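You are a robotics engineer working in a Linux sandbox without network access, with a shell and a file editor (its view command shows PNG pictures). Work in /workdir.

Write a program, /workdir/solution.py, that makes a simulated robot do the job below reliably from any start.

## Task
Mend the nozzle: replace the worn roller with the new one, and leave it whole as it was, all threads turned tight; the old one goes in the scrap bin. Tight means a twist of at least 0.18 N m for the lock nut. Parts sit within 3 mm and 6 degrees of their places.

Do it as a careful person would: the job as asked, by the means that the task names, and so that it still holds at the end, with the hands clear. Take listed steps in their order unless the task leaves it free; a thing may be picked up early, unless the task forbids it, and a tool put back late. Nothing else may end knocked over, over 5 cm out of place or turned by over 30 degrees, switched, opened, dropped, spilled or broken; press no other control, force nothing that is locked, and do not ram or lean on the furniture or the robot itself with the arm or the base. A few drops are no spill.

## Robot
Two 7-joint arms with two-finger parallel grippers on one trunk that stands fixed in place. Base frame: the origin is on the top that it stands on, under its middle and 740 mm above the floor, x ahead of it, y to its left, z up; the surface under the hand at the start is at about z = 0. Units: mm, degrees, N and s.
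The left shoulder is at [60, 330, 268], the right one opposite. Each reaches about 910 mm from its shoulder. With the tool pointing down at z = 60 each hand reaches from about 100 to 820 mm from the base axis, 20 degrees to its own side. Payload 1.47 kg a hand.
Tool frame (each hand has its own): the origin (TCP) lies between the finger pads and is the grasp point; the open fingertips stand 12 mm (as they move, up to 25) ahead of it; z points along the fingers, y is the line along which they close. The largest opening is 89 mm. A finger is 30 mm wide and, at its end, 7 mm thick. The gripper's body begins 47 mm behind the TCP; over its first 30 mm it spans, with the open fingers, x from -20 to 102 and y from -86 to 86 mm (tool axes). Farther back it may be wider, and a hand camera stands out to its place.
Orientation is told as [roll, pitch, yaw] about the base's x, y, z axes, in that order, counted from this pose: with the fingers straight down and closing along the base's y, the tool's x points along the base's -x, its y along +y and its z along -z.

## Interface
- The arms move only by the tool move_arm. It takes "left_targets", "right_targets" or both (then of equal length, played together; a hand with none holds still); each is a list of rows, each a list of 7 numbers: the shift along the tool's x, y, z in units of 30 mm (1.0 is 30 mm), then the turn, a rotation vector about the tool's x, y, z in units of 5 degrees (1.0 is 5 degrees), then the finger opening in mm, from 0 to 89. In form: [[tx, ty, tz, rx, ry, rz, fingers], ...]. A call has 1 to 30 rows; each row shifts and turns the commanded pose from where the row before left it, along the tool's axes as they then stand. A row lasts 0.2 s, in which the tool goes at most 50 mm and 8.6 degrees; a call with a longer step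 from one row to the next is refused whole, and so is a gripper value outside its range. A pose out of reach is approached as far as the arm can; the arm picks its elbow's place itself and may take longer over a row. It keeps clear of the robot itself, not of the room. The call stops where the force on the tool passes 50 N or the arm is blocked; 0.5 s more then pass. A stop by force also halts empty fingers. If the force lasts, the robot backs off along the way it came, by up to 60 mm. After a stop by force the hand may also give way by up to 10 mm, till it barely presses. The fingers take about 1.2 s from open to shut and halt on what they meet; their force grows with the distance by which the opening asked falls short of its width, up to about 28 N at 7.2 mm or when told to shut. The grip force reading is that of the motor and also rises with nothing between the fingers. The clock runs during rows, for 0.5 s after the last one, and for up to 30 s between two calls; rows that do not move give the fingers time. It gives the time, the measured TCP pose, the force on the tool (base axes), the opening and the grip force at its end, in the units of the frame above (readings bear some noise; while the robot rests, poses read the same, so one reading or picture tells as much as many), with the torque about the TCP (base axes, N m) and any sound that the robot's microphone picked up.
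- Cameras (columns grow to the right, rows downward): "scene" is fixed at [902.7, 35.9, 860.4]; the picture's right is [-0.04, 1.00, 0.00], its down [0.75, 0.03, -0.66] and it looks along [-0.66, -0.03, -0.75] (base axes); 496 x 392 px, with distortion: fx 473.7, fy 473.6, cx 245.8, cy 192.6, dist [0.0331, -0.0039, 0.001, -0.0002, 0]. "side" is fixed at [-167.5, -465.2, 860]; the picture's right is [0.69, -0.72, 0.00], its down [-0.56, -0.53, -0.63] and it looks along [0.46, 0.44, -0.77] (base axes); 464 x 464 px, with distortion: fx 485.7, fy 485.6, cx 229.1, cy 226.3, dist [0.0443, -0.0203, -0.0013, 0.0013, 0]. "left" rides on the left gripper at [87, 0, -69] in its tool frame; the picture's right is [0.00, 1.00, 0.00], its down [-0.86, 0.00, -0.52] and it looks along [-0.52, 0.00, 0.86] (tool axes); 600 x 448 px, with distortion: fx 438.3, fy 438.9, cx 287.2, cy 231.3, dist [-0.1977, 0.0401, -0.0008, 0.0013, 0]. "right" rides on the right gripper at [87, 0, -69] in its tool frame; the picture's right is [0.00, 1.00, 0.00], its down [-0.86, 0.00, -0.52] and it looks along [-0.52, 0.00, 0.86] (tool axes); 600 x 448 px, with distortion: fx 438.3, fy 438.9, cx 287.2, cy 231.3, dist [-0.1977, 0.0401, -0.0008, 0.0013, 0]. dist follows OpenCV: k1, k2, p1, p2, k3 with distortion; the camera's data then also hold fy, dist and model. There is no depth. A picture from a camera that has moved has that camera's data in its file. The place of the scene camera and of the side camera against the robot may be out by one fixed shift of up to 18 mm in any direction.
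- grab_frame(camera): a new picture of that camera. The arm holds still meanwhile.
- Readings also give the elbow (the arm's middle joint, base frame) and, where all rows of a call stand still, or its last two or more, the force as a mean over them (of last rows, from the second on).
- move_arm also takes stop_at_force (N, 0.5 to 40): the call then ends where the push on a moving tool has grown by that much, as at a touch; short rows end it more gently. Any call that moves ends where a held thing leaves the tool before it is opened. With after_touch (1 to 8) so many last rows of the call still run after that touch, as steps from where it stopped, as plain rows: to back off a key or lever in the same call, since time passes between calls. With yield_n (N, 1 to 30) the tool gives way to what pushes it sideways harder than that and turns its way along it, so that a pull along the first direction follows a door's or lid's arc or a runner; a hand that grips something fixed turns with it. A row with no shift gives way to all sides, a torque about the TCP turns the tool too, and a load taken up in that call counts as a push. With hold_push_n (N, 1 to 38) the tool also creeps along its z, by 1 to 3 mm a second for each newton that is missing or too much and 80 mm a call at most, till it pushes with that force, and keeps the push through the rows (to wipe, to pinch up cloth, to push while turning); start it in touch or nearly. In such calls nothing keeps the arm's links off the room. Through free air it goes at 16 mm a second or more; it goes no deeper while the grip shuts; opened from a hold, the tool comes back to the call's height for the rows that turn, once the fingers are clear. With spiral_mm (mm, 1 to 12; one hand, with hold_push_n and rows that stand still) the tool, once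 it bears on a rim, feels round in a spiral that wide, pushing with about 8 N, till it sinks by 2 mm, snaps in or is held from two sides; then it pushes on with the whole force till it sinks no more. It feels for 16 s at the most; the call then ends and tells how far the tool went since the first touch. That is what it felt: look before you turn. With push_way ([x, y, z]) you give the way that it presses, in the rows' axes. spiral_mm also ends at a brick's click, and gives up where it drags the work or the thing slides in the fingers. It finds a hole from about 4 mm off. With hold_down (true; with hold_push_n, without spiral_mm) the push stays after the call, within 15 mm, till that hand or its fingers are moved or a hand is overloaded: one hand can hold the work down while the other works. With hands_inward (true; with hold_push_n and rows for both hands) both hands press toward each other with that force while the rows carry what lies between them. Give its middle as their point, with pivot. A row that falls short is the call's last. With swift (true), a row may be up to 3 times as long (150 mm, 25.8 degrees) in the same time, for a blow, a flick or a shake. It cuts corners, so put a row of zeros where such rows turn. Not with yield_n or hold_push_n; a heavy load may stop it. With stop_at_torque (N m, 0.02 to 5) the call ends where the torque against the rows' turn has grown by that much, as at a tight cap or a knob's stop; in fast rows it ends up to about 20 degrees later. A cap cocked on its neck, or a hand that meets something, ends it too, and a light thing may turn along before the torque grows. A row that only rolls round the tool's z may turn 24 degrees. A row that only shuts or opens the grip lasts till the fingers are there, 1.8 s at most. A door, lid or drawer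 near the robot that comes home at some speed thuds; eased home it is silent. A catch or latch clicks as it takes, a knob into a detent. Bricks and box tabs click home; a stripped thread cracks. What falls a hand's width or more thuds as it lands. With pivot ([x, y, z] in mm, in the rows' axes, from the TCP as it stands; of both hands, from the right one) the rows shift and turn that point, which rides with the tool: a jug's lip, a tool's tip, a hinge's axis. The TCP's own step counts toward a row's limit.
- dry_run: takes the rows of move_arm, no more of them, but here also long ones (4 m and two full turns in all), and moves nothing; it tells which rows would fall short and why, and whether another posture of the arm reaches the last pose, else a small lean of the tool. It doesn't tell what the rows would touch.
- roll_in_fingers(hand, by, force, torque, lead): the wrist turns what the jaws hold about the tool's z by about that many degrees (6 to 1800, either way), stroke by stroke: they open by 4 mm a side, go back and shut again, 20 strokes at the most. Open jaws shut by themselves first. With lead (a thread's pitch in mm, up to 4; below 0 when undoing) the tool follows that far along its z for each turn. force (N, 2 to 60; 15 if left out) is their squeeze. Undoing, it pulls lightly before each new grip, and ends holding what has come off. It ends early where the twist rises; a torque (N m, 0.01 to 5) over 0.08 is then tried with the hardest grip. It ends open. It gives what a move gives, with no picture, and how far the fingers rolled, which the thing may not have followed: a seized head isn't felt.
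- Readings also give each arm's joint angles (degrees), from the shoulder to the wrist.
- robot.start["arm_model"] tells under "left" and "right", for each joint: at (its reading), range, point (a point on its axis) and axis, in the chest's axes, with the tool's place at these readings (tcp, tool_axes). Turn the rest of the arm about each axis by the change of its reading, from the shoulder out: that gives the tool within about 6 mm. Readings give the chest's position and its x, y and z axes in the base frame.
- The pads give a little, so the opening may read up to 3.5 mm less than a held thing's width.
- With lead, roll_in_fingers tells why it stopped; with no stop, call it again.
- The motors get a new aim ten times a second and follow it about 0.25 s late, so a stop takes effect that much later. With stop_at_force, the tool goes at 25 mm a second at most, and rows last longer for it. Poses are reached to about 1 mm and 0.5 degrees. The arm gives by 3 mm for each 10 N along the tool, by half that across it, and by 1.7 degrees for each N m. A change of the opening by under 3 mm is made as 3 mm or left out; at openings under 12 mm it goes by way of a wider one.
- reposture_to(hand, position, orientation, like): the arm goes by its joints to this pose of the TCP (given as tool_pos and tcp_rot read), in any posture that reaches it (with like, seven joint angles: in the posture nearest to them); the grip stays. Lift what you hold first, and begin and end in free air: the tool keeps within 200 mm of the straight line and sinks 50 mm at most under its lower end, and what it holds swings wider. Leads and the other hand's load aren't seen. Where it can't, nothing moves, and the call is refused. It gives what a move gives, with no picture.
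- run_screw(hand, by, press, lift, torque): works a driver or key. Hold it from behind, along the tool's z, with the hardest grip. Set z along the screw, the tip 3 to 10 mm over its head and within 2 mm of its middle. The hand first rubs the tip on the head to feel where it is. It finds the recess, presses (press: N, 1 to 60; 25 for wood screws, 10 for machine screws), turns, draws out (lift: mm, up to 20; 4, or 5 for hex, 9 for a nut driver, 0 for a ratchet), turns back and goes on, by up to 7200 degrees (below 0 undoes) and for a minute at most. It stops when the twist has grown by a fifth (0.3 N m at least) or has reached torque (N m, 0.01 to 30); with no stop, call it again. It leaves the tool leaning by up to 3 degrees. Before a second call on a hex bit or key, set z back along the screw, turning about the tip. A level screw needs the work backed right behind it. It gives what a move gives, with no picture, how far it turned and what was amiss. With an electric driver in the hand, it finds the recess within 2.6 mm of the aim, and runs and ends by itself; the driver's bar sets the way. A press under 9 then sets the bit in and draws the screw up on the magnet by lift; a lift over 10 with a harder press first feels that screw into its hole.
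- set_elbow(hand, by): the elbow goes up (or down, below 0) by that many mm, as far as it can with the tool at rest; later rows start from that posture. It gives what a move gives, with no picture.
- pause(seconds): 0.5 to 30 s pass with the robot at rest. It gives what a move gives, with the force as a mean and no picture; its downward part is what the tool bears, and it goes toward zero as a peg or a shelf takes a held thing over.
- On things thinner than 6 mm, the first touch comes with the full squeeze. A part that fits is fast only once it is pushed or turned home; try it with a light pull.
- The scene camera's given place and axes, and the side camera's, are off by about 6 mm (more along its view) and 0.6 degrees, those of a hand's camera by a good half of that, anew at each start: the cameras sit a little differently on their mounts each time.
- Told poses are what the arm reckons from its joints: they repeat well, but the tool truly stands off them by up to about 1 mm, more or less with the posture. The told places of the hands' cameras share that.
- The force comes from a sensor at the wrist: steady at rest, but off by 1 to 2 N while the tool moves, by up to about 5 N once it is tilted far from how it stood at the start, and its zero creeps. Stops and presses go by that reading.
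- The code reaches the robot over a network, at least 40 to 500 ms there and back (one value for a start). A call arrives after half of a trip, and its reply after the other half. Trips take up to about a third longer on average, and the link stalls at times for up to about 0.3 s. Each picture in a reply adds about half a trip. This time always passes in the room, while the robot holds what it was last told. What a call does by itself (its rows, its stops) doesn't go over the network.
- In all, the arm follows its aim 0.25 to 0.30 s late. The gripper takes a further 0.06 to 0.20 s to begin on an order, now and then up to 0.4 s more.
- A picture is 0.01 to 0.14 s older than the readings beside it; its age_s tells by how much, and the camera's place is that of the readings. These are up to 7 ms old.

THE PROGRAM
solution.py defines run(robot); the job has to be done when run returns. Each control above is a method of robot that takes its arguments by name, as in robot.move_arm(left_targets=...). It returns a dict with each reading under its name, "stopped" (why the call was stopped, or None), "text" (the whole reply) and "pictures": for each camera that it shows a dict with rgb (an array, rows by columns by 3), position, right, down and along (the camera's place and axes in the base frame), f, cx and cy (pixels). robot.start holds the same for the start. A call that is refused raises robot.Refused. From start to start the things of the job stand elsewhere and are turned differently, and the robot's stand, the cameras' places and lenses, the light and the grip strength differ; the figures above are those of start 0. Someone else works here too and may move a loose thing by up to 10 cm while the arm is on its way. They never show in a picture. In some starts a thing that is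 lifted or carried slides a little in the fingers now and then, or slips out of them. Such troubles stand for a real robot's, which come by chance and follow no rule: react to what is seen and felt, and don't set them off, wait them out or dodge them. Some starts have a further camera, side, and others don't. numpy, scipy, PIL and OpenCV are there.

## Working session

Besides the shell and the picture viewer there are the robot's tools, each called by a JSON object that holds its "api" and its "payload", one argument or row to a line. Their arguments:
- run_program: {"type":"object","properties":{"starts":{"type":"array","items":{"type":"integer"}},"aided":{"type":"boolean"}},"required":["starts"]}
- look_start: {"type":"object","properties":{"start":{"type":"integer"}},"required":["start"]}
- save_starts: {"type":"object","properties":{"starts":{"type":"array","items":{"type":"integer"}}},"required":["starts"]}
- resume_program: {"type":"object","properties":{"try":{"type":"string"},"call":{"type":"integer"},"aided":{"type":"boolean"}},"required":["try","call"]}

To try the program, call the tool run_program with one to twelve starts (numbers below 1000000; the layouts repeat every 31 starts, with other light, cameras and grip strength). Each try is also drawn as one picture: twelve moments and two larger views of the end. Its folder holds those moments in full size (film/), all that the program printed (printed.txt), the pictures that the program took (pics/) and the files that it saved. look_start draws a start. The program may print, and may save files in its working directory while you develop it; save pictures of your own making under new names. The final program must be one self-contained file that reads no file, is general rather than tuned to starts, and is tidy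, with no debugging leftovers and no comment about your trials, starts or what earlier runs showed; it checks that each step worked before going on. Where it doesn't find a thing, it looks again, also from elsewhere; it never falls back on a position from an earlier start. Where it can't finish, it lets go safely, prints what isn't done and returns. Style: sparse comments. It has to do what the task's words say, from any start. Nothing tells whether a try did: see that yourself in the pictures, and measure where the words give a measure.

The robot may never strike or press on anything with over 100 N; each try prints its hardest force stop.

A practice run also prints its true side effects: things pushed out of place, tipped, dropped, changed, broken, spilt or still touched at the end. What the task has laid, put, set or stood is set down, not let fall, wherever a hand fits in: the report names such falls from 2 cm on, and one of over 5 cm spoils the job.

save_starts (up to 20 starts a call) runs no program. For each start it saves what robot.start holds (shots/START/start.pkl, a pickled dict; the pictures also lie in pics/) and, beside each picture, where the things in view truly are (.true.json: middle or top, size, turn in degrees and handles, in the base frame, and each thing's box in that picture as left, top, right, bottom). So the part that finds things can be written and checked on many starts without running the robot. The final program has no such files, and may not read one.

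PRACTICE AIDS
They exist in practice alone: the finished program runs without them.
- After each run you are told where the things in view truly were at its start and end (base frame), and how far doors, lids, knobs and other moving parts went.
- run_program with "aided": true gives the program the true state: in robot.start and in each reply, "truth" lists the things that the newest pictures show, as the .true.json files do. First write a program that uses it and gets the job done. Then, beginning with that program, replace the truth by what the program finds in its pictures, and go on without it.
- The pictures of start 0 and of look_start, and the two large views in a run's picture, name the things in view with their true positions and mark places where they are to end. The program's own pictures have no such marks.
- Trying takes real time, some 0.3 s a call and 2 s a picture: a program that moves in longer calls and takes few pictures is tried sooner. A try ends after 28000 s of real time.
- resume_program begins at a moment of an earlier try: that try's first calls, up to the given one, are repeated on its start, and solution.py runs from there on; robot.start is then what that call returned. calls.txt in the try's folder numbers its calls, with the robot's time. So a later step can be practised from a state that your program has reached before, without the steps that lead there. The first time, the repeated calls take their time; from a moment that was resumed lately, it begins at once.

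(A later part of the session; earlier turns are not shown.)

```bash
cd /workdir; for s in 2 8; do echo "--- $s"; grep -v -e '^cal' -e '^hover' runs/023_start$s/log.txt | cut -c1-130 | head -16; done; for s in 1 17 5; do echo "--- $s"; grep -A7 -m1 '^worn0' runs/023_start$s/log.txt | cut -c1-130; done; echo; grep -h '^pull' runs/023_start*/log.txt | cut -c1-100 | awk '{print $2}' | sort | uniq -c; grep -H '^worn' runs/023_start*/log.txt | cut -c10-120 | grep -v worn0;  grep -H '^elbow' runs/023_start*/log.txt | cut -c10-200 | head
```

```text
--- 2
elbow [r t47 p 315.7 -131.1 201.1 F -0 0 0 T -0.03 -0.07 0 w88.7] (-98.9 -220.9 495.1) (-22.2 -46 51.6 144.9 36.2 71.7 57.9)
spots (206 -128) (352 -316) (388 56) -0
== looking the nozzle over 61.3
loc lock nut <352.6 -205.6 49 / -2 -0.3 24.7> 0.88
pull 12 [r t199 p 352.1 -200.4 79.6 F -0 -0 1 T 0.07 -0.03 0 w25.2]
park lock nut -0.18 [r t211 p 353.6 -310.5 30.6 F -0 -0 1 T 0.02 -0.03 0 w25.2 STOP]
loc lock nut <352.7 -314.9 12.1 / -0.9 -1.1 -25.4> 0.96
== taking off the right lock nut 220.4
loc lock nut <352.7 -53 49.3 / 161.2 1.2 104.1> 0.69
pick lock nut [l t245 p 346 -54.2 68.6 F 1 0 0 T -0.07 0.1 0 w36.0] 69.27
!! Setback: the lock nut is caught.
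park lock nut 68.09 [l t256 p 383.2 54.5 99.3 F 1 0 -4 T 0.13 0.18 0.01 w25.2 STOP]
park lock nut 76.66 [l t261 p 383.9 129.7 107.9 F 1 0 -4 T 0.06 0.25 0.02 w25.8 STOP]
park lock nut 59.67 [l t267 p 385.5 204.2 90.9 F 1 0 -4 T 0 0.13 0.11 w25.2 STOP]
loc lock nut <397.5 217.3 40.5 / -1.5 -0.7 44.7> 0.87
--- 8
elbow [r t42 p 314.9 -131.5 198.8 F -0 -0 -0 T 0.02 -0.03 0 w88.7] (-92.1 -237 506.1) (-18.5 -42.8 49.2 145.5 33.3 69.5 60.8)
spots (206 -132) (352 -316) (384 56) -0
== looking the nozzle over 53.3
loc lock nut <352.8 -205.9 49.9 / -1.2 -1 -43.2> 0.87
pull 10 [r t160 p 352.3 -201.8 74.7 F -0 0 0 T 0.02 -0.02 0.02 w25.1 STOP]
pull 11 [r t170 p 352.6 -201.9 79.1 F -0 0 -0 T 0.01 -0.01 0 w25.1]
park lock nut 0.5 [r t181 p 352.6 -311.1 31.3 F -1 0 1 T -0.03 0.01 0.01 w25.1 STOP]
loc lock nut <353.2 -316.5 12.3 / -3.7 -2.1 -6.2> 0.92
== taking off the right lock nut 189.2
loc lock nut <355 -54.8 49.6 / 159.8 2.4 104.9> 0.66
elbow [l t38 p 298.2 495.1 348.7 F -0 0 0 T 0 -0.07 0.01 w88.7] (-103.8 393.9 507.9) (12.8 -44.9 -30.1 128 -20.4 92.7 -10.3)
pick lock nut [l t212 p 347.8 -54.9 70.6 F -0 0 0 T -0.04 -0.02 0.01 w36.0] 69.63
park lock nut 70.73 [l t220 p 379.7 54.6 104 F -0 0 -4 T 0.15 -0.05 0 w25.1 STOP]
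park lock nut 40.83 [l t227 p 385 130.3 74.1 F -0 0 -4 T 0.14 -0.01 0.01 w25.1 STOP]
park lock nut 75.43 [l t233 p 384.9 206.9 108.7 F 0 -0 -5 T 0.12 -0.02 0.04 w25.1 STOP]
!! Setback: the lock nut can't be put down.
--- 1
worn0 [l t441 p 282.3 18.6 68 F 0 1 1 T 0 0.01 0.01 w41.2 STOP]
worn [l t445 p 282.3 18.2 65 F 2 0 1 T 0.07 -0.15 0.03 w38.0]
bin 65.09 [l t456 p 264.8 343.2 122.1 F 0 1 -2 T -0.08 0 0.03 w31.9 STOP]
!! Setback: the worn roller doesn't go into the bin.
elbow [r t471 p 299.8 -493.8 398.6 F -1 1 -0 T -0.12 -0.1 0 w88.8] (-90 -459 490) (-148 49.8 145.1 117.4 -27.2 104.8 0.2)
elbow [l t477 p 300.2 494.9 397.7 F -0 0 -1 T -0.06 -0.04 0.02 w88.8] (-89.9 398.1 515.9) (15.3 -42.2 -29.1 118.4 -19.2 99.5 -10.3
elbow [r t498 p 300.2 -495.3 397.3 F -0 1 0 T -0.15 -0.09 0.01 w88.8] (-88 -464 489) (-146.8 50.1 144.2 117.1 -27.5 105.2 0.7)
!! Setback: the scrap bin is not to be seen.
--- 17
worn0 [l t425 p 282.5 20.6 68.7 F -0 0 1 T 0.04 0.03 -0.01 w41.2 STOP]
worn [l t429 p 283.1 20.4 65.9 F -0 -0 -0 T -0.04 -0.03 -0.04 w38.0]
bin 31.5 [l t441 p 266.2 346.5 89.4 F -1 -0 0 T 0.02 -0.03 -0.01 w34.0 STOP]
!! Setback: the worn roller doesn't go into the bin.
park worn roller 5.6 [l t452 p 396.1 376.7 55.5 F -0 -0 -0 T -0.06 0.02 -0.06 w32.0 STOP]
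elbow [l t463 p 322.9 289 322.1 F -0 0 -0 T -0.04 -0.04 0 w88.8] (-70.1 508 468.9) (47.9 -56.6 -26.1 141 -19.7 84.5 -13.2)
elbow [r t468 p 299.1 -494.8 398.1 F 0 -0 0 T 0.02 0.03 0 w88.8] (-85.2 -486.9 475.1) (-141.1 53.7 143.2 116.8 -30.5 107.8 4.9)
elbow [r t493 p 300.3 -495.1 397.8 F 0 -0 0 T 0.01 0.01 0.01 w88.8] (-88 -467.1 487) (-145.9 50.7 144.1 117 -28 105.6 1.2)
--- 5
worn0 [l t416 p 284.6 68.9 54.9 F -0 -0 1 T 0.06 -0.02 0 w41.6]
worn [l t418 p 284.7 68.9 55 F -0 -0 1 T -0.05 -0.03 -0.01 w40.0]
!! Setback: the worn roller slipped out of the fingers.
loc scrap bin <265.5 397 -2.4 / 0 -0 -0.1> 0.93
shell <352.4 69.1 0 / 0 0 -0.2> 0.86
worn0 [l t441 p 285.8 69.2 68 F 0 0 1 T 0.06 -0.03 0.01 w42.1 STOP]
worn [l t445 p 285.5 68.8 68.1 F -0 -0 0 T 0.06 0 0 w40.0]
bin 8.91 [l t458 p 266.4 396.6 69 F -0 -1 1 T 0.12 0.04 -0.02 w39.5 STOP]

      3 10
      7 11
      7 12
      8 13
      2 14
start1/log.txt:worn [l t445 p 282.3 18.2 65 F 2 0 1 T 0.07 -0.15 0.03 w38.0]
start13/log.txt:worn [l t481 p 282.5 -30.4 65.3 F 1 1 0 T 0 0.02 0.04 w38.0]
start17/log.txt:worn [l t429 p 283.1 20.4 65.9 F -0 -0 -0 T -0.04 -0.03 -0.04 w38.0]
start23/log.txt:worn [l t432 p 282.7 19.4 53.4 F -0 -0 1 T 0.02 0 0.01 w39.7]
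start26/log.txt:worn [l t474 p 284.7 18.8 53.2 F -0 1 1 T -0.09 -0.01 -0.01 w39.6]
start28/log.txt:worn [l t494 p 284.5 -29.2 53.6 F 0 1 1 T -0.09 0.07 0.01 w39.6]
start5/log.txt:worn [l t418 p 284.7 68.9 55 F -0 -0 1 T -0.05 -0.03 -0.01 w40.0]
start5/log.txt:worn [l t445 p 285.5 68.8 68.1 F -0 -0 0 T 0.06 0 0 w40.0]
start7/log.txt:worn [l t426 p 283.1 71.2 53.5 F 0 1 0 T 0.4 0.03 0.09 w39.6]
start9/log.txt:worn [l t467 p 283.2 68.9 65.2 F 0 -0 0 T -0.03 0.02 -0.02 w38.4]
start1/log.txt:elbow [r t216 p 276.9 -143.5 194.9 F 0 0 0 T 0 -0.01 0 w88.8] (105.1 -523.1 490) (-88.4 48 131.6 148.8 -27.4 72.6 -100.2)
start1/log.txt:elbow [l t364 p 365.4 179.8 195.8 F 0 0 -0 T -0.07 0 0.04 w88.8] (79.1 482.1 523) (81.1 -36.2 -53.3 141.9 -22.7 65.2 -90.4)
start1/log.txt:elbow [r t471 p 299.8 -493.8 398.6 F -1 1 -0 T -0.12 -0.1 0 w88.8] (-90 -459 490) (-148 49.8 145.1 117.4 -27.2 104.8 0.2)
start1/log.txt:elbow [l t477 p 300.2 494.9 397.7 F -0 0 -1 T -0.06 -0.04 0.02 w88.8] (-89.9 398.1 515.9) (15.3 -42.2 -29.1 118.4 -19.2 99.5 -10.3)
start1/log.txt:elbow [r t498 p 300.2 -495.3 397.3 F -0 1 0 T -0.15 -0.09 0.01 w88.8] (-88 -464 489) (-146.8 50.1 144.2 117.1 -27.5 105.2 0.7)
start1/log.txt:elbow [r t522 p 300.2 -495 397.9 F -1 1 0 T -0.14 -0.14 0.01 w88.8] (-86 -476.1 481.9) (-143.6 51.9 143.5 116.8 -29.1 106.6 2.7)
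start1/log.txt:elbow [r t545 p 299.1 -494.4 398.2 F -1 1 0 T -0.14 -0.1 0 w88.8] (-88.9 -467.1 486) (-146.1 50.8 144.2 117.2 -27.9 105.6 1.1)
start1/log.txt:elbow [r t571 p 300.5 -495.7 397.3 F -1 1 0 T -0.13 -0.1 0.01 w88.8] (-89 -462 489.9) (-147.4 49.9 144.4 117.3 -27.5 104.9 0.3)
start1/log.txt:elbow [r t597 p 300.3 -495.9 396.7 F -0 1 0 T -0.14 -0.05 0 w88.8] (-90 -463.9 488.1) (-147 50.4 144.3 117.5 -27.7 104.9 0.5)
start1/log.txt:elbow [l t605 p 300.1 495.2 397.7 F 0 1 -0 T -0.09 -0.02 0.03 w88.8] (-92 414 510) (19.8 -44.1 -31.1 118.2 -21.3 100.6 -7.9)
```

View /workdir/runs/023_start17/film.png

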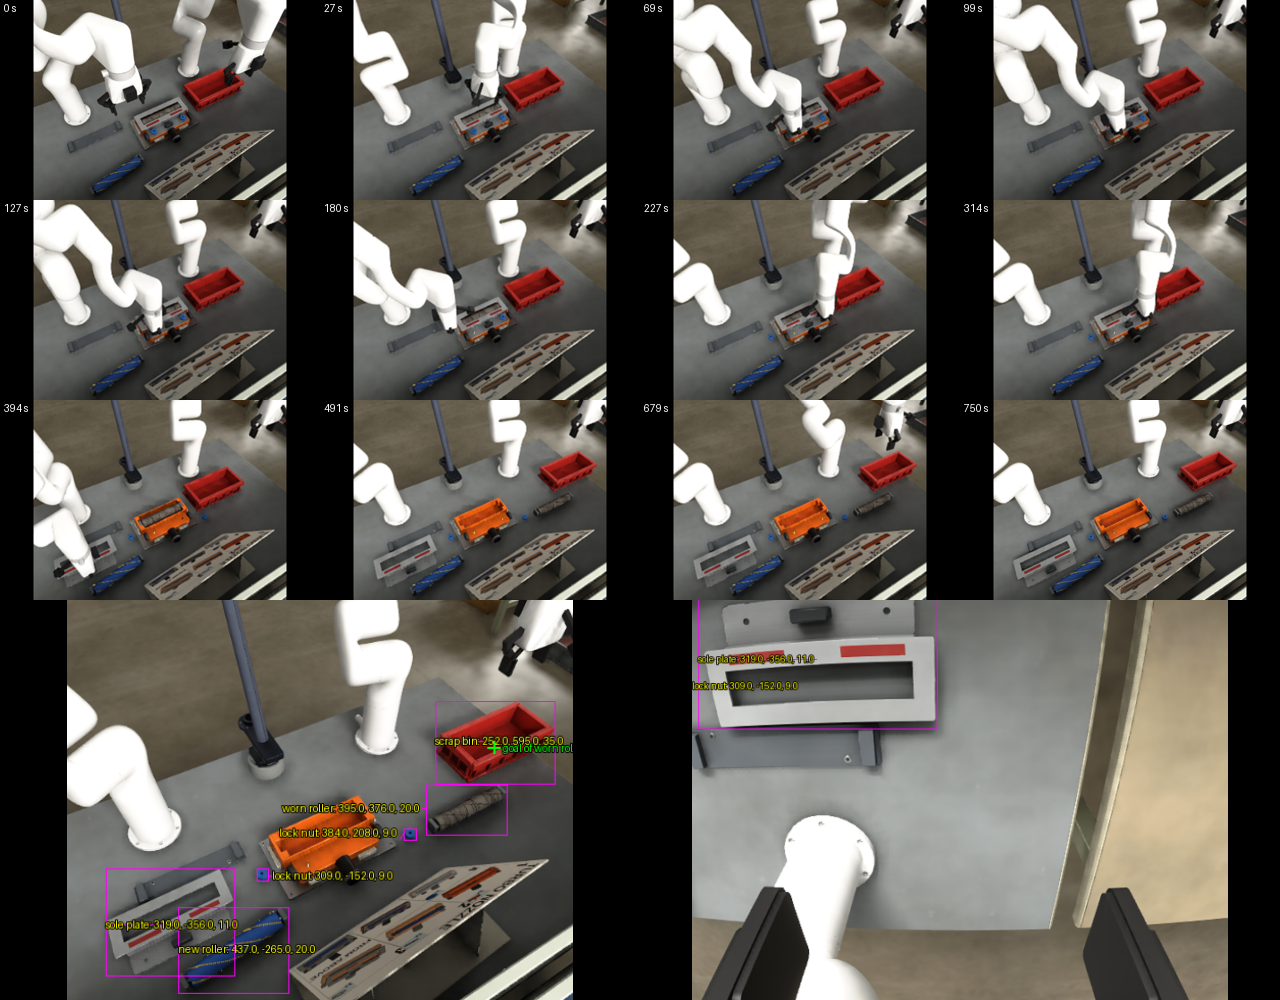

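```bash
cd /workdir; wc -l src/*.py tools/*; cat src/motion.py src/vision.py
```

```text
  119 src/hand.py
  564 src/job.py
  151 src/motion.py
  138 src/parts.py
  199 src/vision.py
   73 tools/base.py
    6 tools/build.sh
    1 tools/cal0.npy
   55 tools/cam.py
   22 tools/dbg.py
   36 tools/lib.py
   27 tools/log.py
   15 tools/mont.py
    4 tools/sub.py
   11 tools/summ.py
 1421 total
import itertools
import math

import cv2
import numpy as np
from scipy.spatial.transform import Rotation

DOWN = np.diag([-1.0, 1.0, -1.0, 1.0])
TIME_LIMIT, TRIES = 1500, 7
SHOULDERS = {"left": (60, 330), "right": (60, -330)}


def pose(x=0.0, y=0.0, z=0.0, yaw=0.0, pitch=0.0, roll=0.0):
    frame = np.eye(4)
    frame[:3, :3] = Rotation.from_euler("xyz", [roll, pitch, yaw], degrees=True).as_matrix()
    frame[:3, 3] = x, y, z
    return frame


def inv(frame):
    return np.linalg.inv(frame)


def apply(frame, points):
    return np.asarray(points, float) @ frame[:3, :3].T + frame[:3, 3]


def heading(frame):
    return math.degrees(math.atan2(-frame[0, 1], frame[1, 1]))


def turn_of(frame):
    return Rotation.from_matrix(frame[:3, :3]).as_rotvec(degrees=True)


def step_pose(six):
    frame = np.eye(4)
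    frame[:3, :3] = Rotation.from_rotvec(six[3:], degrees=True).as_matrix()
    frame[:3, 3] = six[:3]
    return frame


def raised(frame, by):
    return pose(z=by) @ frame


def at_height(frame, z):
    return raised(frame, z - frame[2, 3])


def wrapped(angle, period=360):
    return (angle + period / 2) % period - period / 2


class OutOfTime(Exception):
    pass


class Arm:
    """One arm; `aim` tracks the commanded tool pose that the rows are relative to."""

    def __init__(self, robot, name):
        self.robot, self.name = robot, name
        self.reply = robot.start
        self.deadline = robot.start["t"] + TIME_LIMIT
        self.aim = self.tool
        self.opening = 0.0 if self.read("grasp_force") > 5 else min(self.width, 89.0)

    def read(self, key):
        return self.reply[f"{self.name}_{key}"]

    @property
    def tool(self):
        roll, pitch, yaw = self.read("tcp_rot")
        return pose(*self.read("tool_pos"), yaw, pitch, roll) @ DOWN

    @property
    def width(self):
        return self.read("grip_width")

    @property
    def force(self):
        return np.array(self.reply.get(f"{self.name}_mean force", self.read("ft_force")), float)

    def wrist_turn(self, frame):
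        """Heading counted from the wrist's end stop, and the bearing of that stop."""
        x, y = SHOULDERS[self.name]
        stop = math.degrees(math.atan2(frame[1, 3] - y, frame[0, 3] - x))
        return (heading(frame) - stop) % 360, stop

    def path(self, goal, step, turn):
        """Poses from the aim to the goal, wide of the arm's base and turning the way that the wrist allows."""
        start = self.aim
        joint = self.read("joint angles")[6]
        wound = (180 + joint if self.name == "left" else 180 - joint) + self.wrist_turn(start)[1]
        yaw0 = wound + wrapped(heading(start) - wound)
        yaw1 = sum(self.wrist_turn(goal))
        shift = goal[:3, 3] - start[:3, 3]
        if abs(wrapped(yaw1 - yaw0)) < 5 and np.linalg.norm(shift[:2]) < 50:
            yaw1 = yaw0 + wrapped(yaw1 - yaw0)
        lean0 = pose(yaw=-yaw0) @ start
        lean = turn_of(inv(lean0) @ pose(yaw=-yaw1) @ goal)
        base = np.array(SHOULDERS[self.name])
        closest = min(np.linalg.norm(start[:2, 3] - base), np.linalg.norm(goal[:2, 3] - base), 240)
        line = start[:3, 3] + np.outer(np.linspace(0, 1, 41), shift)
        out = line[:, :2] - base
        line[:, :2] = base + out * np.maximum(closest / np.linalg.norm(out, axis=1, keepdims=True), 1)
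        way = np.r_[0, np.cumsum(np.linalg.norm(np.diff(line, axis=0), axis=1) + 1e-9)]
        count = max(math.ceil(way[-1] / step), math.ceil((abs(yaw1 - yaw0) + np.linalg.norm(lean)) / turn))
        frames = [start]
        for share in np.arange(1, count + 1) / count:
            frame = pose(yaw=yaw0 + share * (yaw1 - yaw0)) @ lean0 @ step_pose([0, 0, 0, *(share * lean)])
            frame[:3, 3] = [np.interp(share * way[-1], way, axis) for axis in line.T]
            frames.append(frame)
        return frames

    def play(self, rows, **options):
        """Runs rows of (mm, degrees, opening); true if they were stopped or fell short."""
        if self.reply["t"] > self.deadline:
            raise OutOfTime
        scaled = [[float(v) for v in np.divide(row, [30, 30, 30, 5, 5, 5, 1])] for row in rows]
        self.reply = self.robot.move_arm(**{f"{self.name}_targets": scaled}, **options)
        self.opening = rows[-1][6]
        pivot = pose(*options.get("pivot", (0, 0, 0)))
        before = self.aim
        for row in rows:
            self.aim = self.aim @ pivot @ step_pose(row[:6]) @ inv(pivot)
        miss = inv(self.aim) @ self.tool
        miss = np.r_[miss[:3, 3], turn_of(miss)]
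        short = np.linalg.norm(miss[:3]) > 6 or np.linalg.norm(miss[3:]) > 4
        if self.reply["stopped"] or "hold_push_n" in options or short:
            self.aim = self.tool
        elif np.linalg.norm(self.force) < 4:
            far = np.linalg.norm(self.aim[:3, 3] - before[:3, 3]) > 60 or np.linalg.norm(miss[:3]) > 1.5
            self.aim = self.aim @ step_pose(miss * (0.7 if far else 0.25))
        return bool(self.reply["stopped"]) or (short and "hold_push_n" not in options)

    def move(self, *goals, opening=None, step=45.0, turn=8.0, rest=0, **options):
        opening = self.opening if opening is None else opening
        for goal in goals:
            frames = self.path(goal, step, turn)
            steps = [inv(a) @ b for a, b in zip(frames, frames[1:])]
            rows = [[*s[:3, 3], *turn_of(s), opening] for s in steps] + [[0] * 6 + [opening]] * rest
            for first in range(0, len(rows), 30):
                if self.play(rows[first:first + 30], **options):
                    return True
        return False

    def fingers(self, opening):
        self.play([[0] * 6 + [opening]] * 3)
        return self.width


# ---------------------------------------------------------------- pictures

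LIGHT = np.array([1, 1, 1]) / 3
RED = np.array([1, -1, 0])
BLUE = np.array([-1, 0, 1])
CAMERA = pose(87, 0, -69, pitch=-31.1) @ pose(yaw=90)


class Eye:
    """A hand camera with its own white balance and its measured offset on the mount."""

    def __init__(self):
        self.mount = np.eye(4)
        self.gain = None


class View:
    def __init__(self, picture, eye):
        self.eye = eye
        left, _, right = np.linalg.svd(np.array([picture[k] for k in ("right", "down", "along")], float).T)
        self.told = np.eye(4)
        self.told[:3, :3], self.told[:3, 3] = left @ right, picture["position"]
        self.lens = np.array([[picture["f"], 0, picture["cx"]], [0, picture["fy"], picture["cy"]], [0, 0, 1]])
        self.dist = np.array(picture["dist"], float)
        rgb = cv2.GaussianBlur(np.asarray(picture["rgb"], np.float32), (0, 0), 0.8)
        if eye.gain is None:
            lit = rgb[(rgb.min(2) > 45) & (rgb.max(2) < 240)]
            eye.gain = 1 / np.median(lit / lit.mean(1, keepdims=True), axis=0)
        self.rgb = rgb * eye.gain

    @property
    def frame(self):
        return self.told @ self.eye.mount

    @property
    def tool(self):
        """The tool pose that goes with this picture."""
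        return self.told @ inv(CAMERA)

    def project(self, points):
        local = apply(inv(self.frame), points)
        depth = np.maximum(local[:, 2], 1.0)
        x, y = np.clip(local[:, 0] / depth, -1.3, 1.3), np.clip(local[:, 1] / depth, -1.3, 1.3)
        k1, k2, p1, p2, k3 = self.dist
        r = x * x + y * y
        radial = 1 + r * (k1 + r * (k2 + r * k3))
        bent = np.c_[x * radial + 2 * p1 * x * y + p2 * (r + 2 * x * x),
                     y * radial + p1 * (r + 2 * y * y) + 2 * p2 * x * y]
        return bent * np.diag(self.lens)[:2] + self.lens[:2, 2]

    def inside(self, pixels, margin=2):
        return ((pixels >= margin) & (pixels < np.array(self.rgb.shape[1::-1]) - 1 - margin)).all(-1)

    def rays(self, pixels):
        flat = cv2.undistortPointsIter(np.asarray(pixels, float).reshape(-1, 1, 2), self.lens, self.dist,
                                       None, None, (cv2.TERM_CRITERIA_COUNT, 20, 0)).reshape(-1, 2)
        return np.c_[flat, np.ones(len(flat))] @ self.frame[:3, :3].T

    def onto(self, pixels, z):
        rays, origin = self.rays(pixels), self.frame[:3, 3]
        return origin + rays * ((z - origin[2]) / np.minimum(rays[:, 2], -0.05))[:, None]

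    def mask(self, colour):
        r, g, b = np.moveaxis(self.rgb / (self.rgb.sum(2, keepdims=True) + 30), 2, 0)
        if colour == "red":
            return (r - g > 0.17) & (g - b < 0.07)
        if colour == "blue":
            return (b - r > 0.16) & (b - g > 0.06)
        return (r - g > 0.15) & (g - b > 0.09)

    def blobs(self, mask, z, bridge=1):
        """Outlines laid onto a height, as (place with y along the length, length, width)."""
        mask = cv2.morphologyEx(mask.astype(np.uint8), cv2.MORPH_CLOSE, np.ones((bridge, bridge), np.uint8))
        found = []
        for contour in cv2.findContours(mask, cv2.RETR_EXTERNAL, cv2.CHAIN_APPROX_NONE)[0]:
            if len(contour) >= 20:
                middle, size, angle = cv2.minAreaRect(self.onto(contour, z)[:, :2].astype(np.float32))
                found.append((pose(*middle, z, angle - 90 * (size[0] > size[1])), max(size), min(size)))
        return found

    def nearer(self, place, share):
        """The place slid along its line of sight to that share of its distance."""
        return pose(*(share - 1) * (place[:3, 3] - self.frame[:3, 3])) @ place


# ---------------------------------------------------------------- edge models
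# An edge sample is a point, its tangent, a point within the shape and the colour that is stronger within.

def line(start, end, within, colour, spacing=4.0):
    start, end = np.array(start, float), np.array(end, float)
    length = np.linalg.norm(end - start)
    count = max(2, round(length / spacing))
    points = start + np.outer((np.arange(count) + 1) / (count + 1), end - start)
    return np.c_[points, np.tile(np.r_[(end - start) / length, within, colour], (count, 1))]


def rectangle(x0, x1, y0, y1, z, colour):
    corners = [(x0, y0, z), (x1, y0, z), (x1, y1, z), (x0, y1, z)]
    within = np.mean(corners, axis=0)
    return np.vstack([line(corners[i - 1], corners[i], within, colour, 4.0 if i % 2 == 0 else 2.0) for i in range(4)])


def brinks(camera, x0, x1, y0, y1, z, colour, hollow=False):
    """Those sides of a top's or a hole's outline that hide their own wall from the camera."""
    edges = rectangle(x0, x1, y0, y1, z, colour)
    outward = np.cross(edges[:, 3:6], [0, 0, -1 if hollow else 1])
    return edges[((camera - edges[:, :3]) * outward).sum(1) < 0.15 * (camera[2] - z)]


def arc(middle, radius, within, colour, facing=0.0, half=math.pi, count=24):
    angles = facing + half * np.linspace(-1, 1, count + 2)[1:-1]
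    out = np.c_[np.cos(angles), np.sin(angles), np.zeros(count)]
    return np.c_[middle + radius * out, -out[:, 1], out[:, 0], out[:, 2], np.tile(np.r_[within, colour], (count, 1))]


def cylinder(camera, radius, low, high, colour, spacing=4.0, faces=True):
    """The outline of a cylinder along z as seen from the camera, with or without its end faces."""
    facing = math.atan2(camera[1], camera[0])
    seen = math.acos(min(radius / max(math.hypot(*camera[:2]), 1e-6), 1.0))
    within = (0, 0, (low + high) / 2)
    edges = []
    for end, z in ((-1, low), (1, high)):
        middle = np.array([0, 0, z])
        if faces and end * (camera[2] - z) > 0:
            edges.append(arc(middle, radius, middle, colour, facing + math.pi, math.pi - seen))
        elif seen:
            edges.append(arc(middle, radius, within, colour, facing, seen, 16))
        if seen:
            x, y = radius * math.cos(facing + end * seen), radius * math.sin(facing + end * seen)
            edges.append(line((x, y, low), (x, y, high), within, colour, spacing))
    return np.vstack(edges)


def beside(edges, camera, radius, low, high):
    """The samples whose lines of sight pass by a cylinder along z."""
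    sight = edges[:, :3] - camera
    ends = np.sort((np.array([low, high]) - camera[2]) / (sight[:, 2:] + 1e-9), axis=1)
    nearest = np.clip(-(sight[:, :2] @ camera[:2]) / ((sight[:, :2] ** 2).sum(1) + 1e-9), *ends.T)
    return edges[np.linalg.norm(camera[:2] + nearest[:, None] * sight[:, :2], axis=1) > radius]


def match(view, place, edges, reach):
    """Seeks each sample's edge across its direction. Gives points, normals, offsets and the count in view."""
    points = apply(place, edges[:, :3])
    pixels = view.project(points)
    keep = view.inside(pixels, 4)
    if not keep.any():
        return np.zeros((0, 3)), np.zeros((0, 2)), np.zeros(0), 0
    edges, points, pixels = edges[keep], points[keep], pixels[keep]
    along = view.project(apply(place, edges[:, :3] + 0.2 * edges[:, 3:6])) - pixels
    normals = along[:, ::-1] * [1, -1] / (np.linalg.norm(along, axis=1, keepdims=True) + 1e-9)
    normals *= np.sign(((pixels - view.project(apply(place, edges[:, 6:9]))) * normals).sum(1))[:, None]
    steps = np.arange(-reach - 2, reach + 3)
    probes = (pixels[:, None] + steps[None, :, None] * normals[:, None]).astype(np.float32)
    colours = cv2.remap(view.rgb, probes[..., 0], probes[..., 1], cv2.INTER_LINEAR, borderMode=cv2.BORDER_REPLICATE)
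    profile = (colours * edges[:, None, 9:]).sum(2)
    fall = (profile[:, :-2] - profile[:, 2:]) / 2
    before, here, after = fall[:, :-2], fall[:, 1:-1], fall[:, 2:]
    peaks = np.where((here >= before) & (here >= after), here, 0)
    best = np.argmax(peaks * np.exp(-0.5 * (steps[2:-2] / reach) ** 2), axis=1)
    before, here, after, peak = (a[np.arange(len(best)), best] for a in (before, here, after, peaks))
    offsets = best - reach + 0.5 * (after - before) / np.maximum(2 * here - before - after, 1e-6)
    good = peak > 4.0
    return points[good], normals[good], ((pixels * normals).sum(1) + offsets)[good], len(points)


def fit(views, shape, place, slack, reaches=(10, 6, 3, 2), calibrate=False):
    """Moves a shape (and with calibrate the camera's mount) onto its edges in the views.

    slack is the expected error of the place along and about its own axes. Gives the place and the
    share of samples in view that found their edge.
    """
    start, eye = place, views[0].eye
    slack = np.r_[slack, [6, 6, 12, 1, 1, 1] if calibrate else []]
    change, score = np.zeros(len(slack)), 0.0
    mount = eye.mount

    def misses(change, matches):
        if calibrate:
            eye.mount = mount @ step_pose(change[6:])
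        moved = start @ step_pose(change[:6]) @ inv(place)
        return np.concatenate([(view.project(apply(moved, points)) * normals).sum(1) - offsets
                               for view, (points, normals, offsets, _) in zip(views, matches)])

    for reach in reaches:
        matches = [match(v, place, shape(apply(inv(place), v.frame[:3, 3])), reach) for v in views]
        if sum(len(m[0]) for m in matches) < 12:
            return place, 0.0
        for _ in range(4):
            miss = misses(change, matches)
            slopes = np.array([misses(change + 0.01 * unit, matches) - miss for unit in np.eye(len(slack))]).T / 0.01
            weights = 0.25 / (1 + (miss / (0.25 * reach)) ** 2)
            change = change - np.linalg.solve(slopes.T @ (slopes * weights[:, None]) + np.diag(slack ** -2.0),
                                              slopes.T @ (miss * weights) + change / slack ** 2)
        score = (np.abs(misses(change, matches)) < 1.5).sum() / sum(m[3] for m in matches)
        place = start @ step_pose(change[:6])
    return place, score
```

```bash
cd /workdir; cat src/parts.py src/hand.py
```

```text
# ---------------------------------------------------------------- the parts
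# Nozzle and plate share a frame: origin on the table under the tab, x toward the neck, y along the roller.

STUD_Y, STUD_TOP, DECK_Z, SHELF_Z, RIM_Z, PLATE_Z = 76.0, 47.5, 34.0, 37.0, 52.0, 55.0
WHEEL, BOSS = (12.5, -5.5, 5.5), (6.1, -12.1, -5.5)
NUT_STANDS, NUT_SEATED, NUT_LOOSE = 12.1, 49.1, 55.0
SEAT = pose(-68.0, 0, 36.0)
DRUM_RADIUS, DRUM_HALF, ROLLER_HALF, TUFT_RADIUS, TUFT_TWIST = 19.0, 99.5, 115.5, 21.3, 1.385
BIN_X, BIN_Y, BIN_Z, BIN_FLOOR = 70.0, 145.0, 70.0, 8.0
ALONG_Y = pose(roll=-90)
FLAT, LEVEL, FREE = (4, 4, 0.01, 0.01, 0.01, 3), (8, 8, 8, 6, 0.01, 6), (8, 8, 8, 6, 6, 6)

STRIPS = np.vstack([rectangle(-41.9, -31, y, y + 65, PLATE_Z + 0.3, RED) for y in (-95.1, 30.1)])
HOLES = np.vstack([arc((0, y, SHELF_Z), 3.8, (0, y, SHELF_Z), -LIGHT) for y in (-STUD_Y, STUD_Y)])


def plate_shape(camera):
    return np.vstack([STRIPS, brinks(camera, -87.9, -48.2, -102, 102, PLATE_Z, -LIGHT, hollow=True)])


def held_plate_shape(camera):
    return np.vstack([STRIPS, HOLES])


def shell_shape(camera):
    edges = brinks(camera, -106.5, -29.7, -124, 124, RIM_Z, -BLUE)
    return edges[edges[:, 0] < -30]


def stud_shape(camera):
    return cylinder(camera, 2.9, SHELF_Z - 0.5, STUD_TOP, -BLUE, 1.5)


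def bin_shape(camera):
    return brinks(camera, -BIN_X, BIN_X, -BIN_Y, BIN_Y, BIN_Z, RED)


def nut_shape(camera):
    edges = [beside(cylinder(camera, *one, BLUE, 2.5), camera, *other) for one, other in ((WHEEL, BOSS), (BOSS, WHEEL))]
    if abs(camera[2]) > 0.5 * np.linalg.norm(camera):
        face = np.array([0, 0, WHEEL[2] if camera[2] > 0 else BOSS[1]])
        edges.append(arc(face, 3.1, face, -BLUE))
    return np.vstack(edges)


def drum_shape(camera):
    edges = cylinder(apply(inv(ALONG_Y), camera), DRUM_RADIUS, -DRUM_HALF, DRUM_HALF, BLUE, faces=False)
    edges[:, :9] = apply(ALONG_Y, edges[:, :9].reshape(-1, 3)).reshape(-1, 9)
    return edges


def best_fit(view, shape, guesses, slack, least):
    place, score = max((fit([view], shape, guess, slack) for guess in guesses), key=lambda f: f[1], default=(None, 0))
    return [place] if score > least else []


def find_plate(view):
    strips = [place for place, length, width in view.blobs(view.mask("red"), 40) if 50 < length < 80 and width < 18]
    guesses = []
    for one, other in itertools.permutations(strips, 2):
        x, y, _ = other[:3, 3] - one[:3, 3]
        if 105 < math.hypot(x, y) < 145:
            middle = pose(*(one[:3, 3] + other[:3, 3]) / 2, math.degrees(math.atan2(-x, y)))
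            guesses.append(view.nearer(middle, 125.2 / math.hypot(x, y)) @ pose(36.5, 0, -PLATE_Z))
    plates = best_fit(view, plate_shape, guesses, FREE, 0.6)
    flat = [plate @ pose(-50, 0, PLATE_Z) @ pose(pitch=math.degrees(plate[2, 0])) @ pose(50, 0, -PLATE_Z)
            for plate in plates if abs(plate[2, 0]) < 0.1]
    return best_fit(view, plate_shape, flat, LEVEL, 0.6) or plates


def find_bin(view):
    guesses = [at_height(place, 0) for place, length, width in view.blobs(view.mask("red"), BIN_Z, 5)
               if length > 1.8 * BIN_Y and width > 1.7 * BIN_X]
    return best_fit(view, bin_shape, guesses, (10, 10, 0.01, 0.01, 0.01, 5), 0.5)


def find_nuts(view):
    turns = [pose(), pose(pitch=180)] + [pose(yaw=yaw, pitch=90) for yaw in range(0, 360, 45)]
    nuts = []
    for place, length, width in view.blobs(view.mask("blue"), 30):
        if 14 < width < 36 and length < 45 and place[0, 3] < TABLE_X[1]:
            nuts += (best_fit(view, nut_shape, [place], (5, 5, 20, 2, 2, 1), 0.9)
                     or best_fit(view, nut_shape, [place @ turn for turn in turns], (12, 12, 12, 12, 12, 12), 0.6))
    return nuts


def find_new_roller(view):
    guesses = [place for place, length, width in view.blobs(view.mask("blue"), 30, 11)
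               if 165 < length < 250 and 25 < width < 60 and place[0, 3] < TABLE_X[1]]
    return best_fit(view, drum_shape, guesses, (8, 8, 15, 6, 0.01, 6), 0.5)


def find_worn_roller(view):
    """Known by the hair wound round it: many thin dark lines on a dull ground."""
    light = view.rgb.mean(2)
    ground = cv2.morphologyEx(light, cv2.MORPH_CLOSE, np.ones((7, 7), np.uint8))
    dull = np.ptp(view.rgb, axis=2) < 0.3 * ground
    hair = (light < 0.8 * ground) & dull & (ground > 40)
    thick = cv2.GaussianBlur(hair.astype(np.float32), (0, 0), 5) > 0.07
    return [place for place, length, width in view.blobs(thick & dull, 30, 15) if 150 < length < 260 and 25 < width < 70]


def squared(view, roller):
    """The roller's place turned about its axis to be square to its end blocks, going by its four tuft rows."""
    around, along = np.meshgrid(np.radians(np.arange(-180, 180, 3.0)), np.arange(-90, 90, 1.0))
    around, along = around.ravel(), along.ravel()
    normals = np.c_[np.sin(around), 0 * along, np.cos(around)]
    points = TUFT_RADIUS * normals + np.outer(along, [0, 1, 0])
    sight = apply(inv(roller), view.frame[:3, 3]) - points
    pixels = view.project(apply(roller, points))
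    seen = view.inside(pixels) & ((sight * normals).sum(1) > 0.6 * np.linalg.norm(sight, axis=1))
    r, g, b = view.rgb[tuple(pixels[seen].round().astype(int).T[::-1])].T
    weights = np.clip((r + g) / 2 - b + 20, 0, None) * (g > 50)
    phase = weights @ np.exp(4j * (around - np.radians(TUFT_TWIST * along))[seen])
    return roller @ pose(pitch=np.angle(phase, deg=True) / 4)


# ---------------------------------------------------------------- room on the table

TABLE_X, TABLE_Y, CELL = (60, 460), (-560, 560), 4
CELLS = np.mgrid[TABLE_X[0]:TABLE_X[1]:CELL, TABLE_Y[0]:TABLE_Y[1]:CELL, 0:1].reshape(3, -1).T
CELL_ROWS = len(range(*TABLE_X, CELL))


def bare_table(view):
    """For each cell, whether it is seen as part of a wide, plain, grey area."""
    rgb = cv2.GaussianBlur(view.rgb, (0, 0), 1.0) + 20
    light = np.log(rgb.mean(2))
    plain = (np.hypot(*np.gradient(light)) < 0.022) & (np.ptp(rgb, axis=2) < 0.25 * rgb.mean(2)) & (light > 3.9)
    _, labels, stats, _ = cv2.connectedComponentsWithStats(
        cv2.morphologyEx(plain.astype(np.uint8), cv2.MORPH_OPEN, np.ones((7, 7), np.uint8)), connectivity=4)
    wide = (stats[:, cv2.CC_STAT_AREA] > 0.06 * plain.size)[labels] & (labels > 0)
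    pixels = view.project(CELLS)
    bare = view.inside(pixels)
    bare[bare] = wide[tuple(pixels[bare].round().astype(int).T[::-1])]
    return bare


# ---------------------------------------------------------------- the hands

CLEAR_Z, HOVER, REACH = 125.0, 70.0, 660.0


class Setback(Exception):
    """A try at a step went wrong; the step can be taken up again."""


def apart(one, other):
    return math.hypot(*(one[:2, 3] - other[:2, 3]))


def lean(frame):
    return math.degrees(math.acos(np.clip(frame[2, 2], -1, 1)))


def outlook(target, distance, yaw, pitch):
    """The tool pose from which the hand's camera has the target in the middle."""
    frame = pose(yaw=yaw, pitch=pitch) @ DOWN
    return pose(*(target[:3, 3] - (frame @ CAMERA @ pose(z=distance))[:3, 3])) @ frame


def outline(opening):
    """Points on the outside of the gripper, in the tool frame."""
    half = opening / 2
    finger = [(x, half + y, 25) for x in (-15.5, 0, 15.5) for y in (0, 7)]
    finger += [(x, half + y, z) for x in (-7, 7) for y, z in ((14.6, 17), (22, -5), (34, -20))]
    body = [(x, y, -47) for x in (-20, 20, 60, 102) for y in (0, 25)] + [(0, half + 42, -47), (115, 25, -80)]
    body += [(x, y, z) for x, y in ((-50, 0), (0, 55), (60, 30)) for z in (-130, -200)]
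    points = np.array(finger + body, float)
    return np.vstack([points, points * [1, -1, 1]])


class Hand(Arm):
    def __init__(self, robot, name):
        super().__init__(robot, name)
        self.eye = Eye()
        self.load, self.grip, self.bite = None, None, 0.0

    def snap(self):
        return View(self.robot.grab_frame(camera=self.name)["pictures"][self.name], self.eye)

    def stretch(self, frame):
        return apart(frame, pose(*SHOULDERS[self.name]))

    def strain(self, frame):
        """Zero for a pose that the arm takes easily; grows beyond its reach or its wrist's range."""
        return (max(abs(self.wrist_turn(frame)[0] - 180) - 155, 0) + max(self.stretch(frame) - REACH, 0)
                + max(200 - self.stretch(frame), 0) / 5)

    def go(self, *goals, **options):
        if self.move(*goals, **options):
            raise Setback(f"the {self.name} hand was held up ({self.reply['stopped'] or 'out of reach'})")

    def travel(self, goal, over=CLEAR_Z, **options):
        """Up, across and down."""
        if self.aim[2, 3] < over - 3:
            self.go(at_height(self.aim, over))
        self.raise_elbow()
        self.go(*[at_height(goal, over)] * bool(goal[2, 3] < over - 3), goal, **options)

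    def raise_elbow(self):
        elbow = np.array(self.read("elbow"))[:2] - SHOULDERS[self.name]
        x, y = self.aim[:2, 3] - SHOULDERS[self.name]
        if abs(x * elbow[1] - y * elbow[0]) > 140 * math.hypot(x, y):
            log("elbow", self, np.array(self.read("elbow")), np.array(self.read("joint angles")))  #D
            self.reply = self.robot.set_elbow(hand=self.name, by=200)
            self.aim = self.tool

    def stand_by(self):
        x, y = SHOULDERS[self.name]
        rest = pose(x + 240, 1.5 * y, 350, 180) @ DOWN
        if np.linalg.norm(rest[:3, 3] - self.aim[:3, 3]) > 20:
            self.travel(rest, opening=89)

    def close_on(self, name, least, most):
        self.bite = self.fingers(0)
        if not least < self.bite < most:
            raise Setback(f"the fingers missed the {name}")

    @property
    def holds(self):
        return self.opening == 0 and self.width > max(self.bite - 8, 4)

    @property
    def held(self):
        """Where the load is."""
        return self.tool @ inv(self.grip)

    def bear(self, goal, **options):
        """Moves the load to the goal; true if it touched something."""
        stopped = self.move(goal @ self.grip, **options)
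        if not self.holds:
            raise Setback(f"the {self.load.name} slipped out of the fingers")
        return stopped

    def carry(self, goal, over):
        """Takes the load across at a height, to above the goal."""
        here = self.aim @ inv(self.grip)
        if here[2, 3] < over - 3 and self.bear(at_height(here, over), step=5, stop_at_force=10):
            raise Setback(f"the {self.load.name} is caught")
        if self.bear(at_height(goal, over), step=30, turn=7):
            raise Setback(f"the {self.load.name} was held up on its way")

    def lower(self, goal, force=3.0):
        """Lowers the load till it touches; gives its height above the goal."""
        gap = self.held[2, 3] - goal[2, 3]
        self.bear(raised(goal, gap), step=10, turn=3)
        self.bear(raised(goal, -5), step=max(2.0, (gap + 6) / 30), stop_at_force=force)
        return self.held[2, 3] - goal[2, 3]

    def release(self):
        if self.load:
            self.load.place, self.load = self.held, None
        self.fingers(min(self.width + 6, 89))
        self.go(self.aim @ pose(z=-35), step=12)
```

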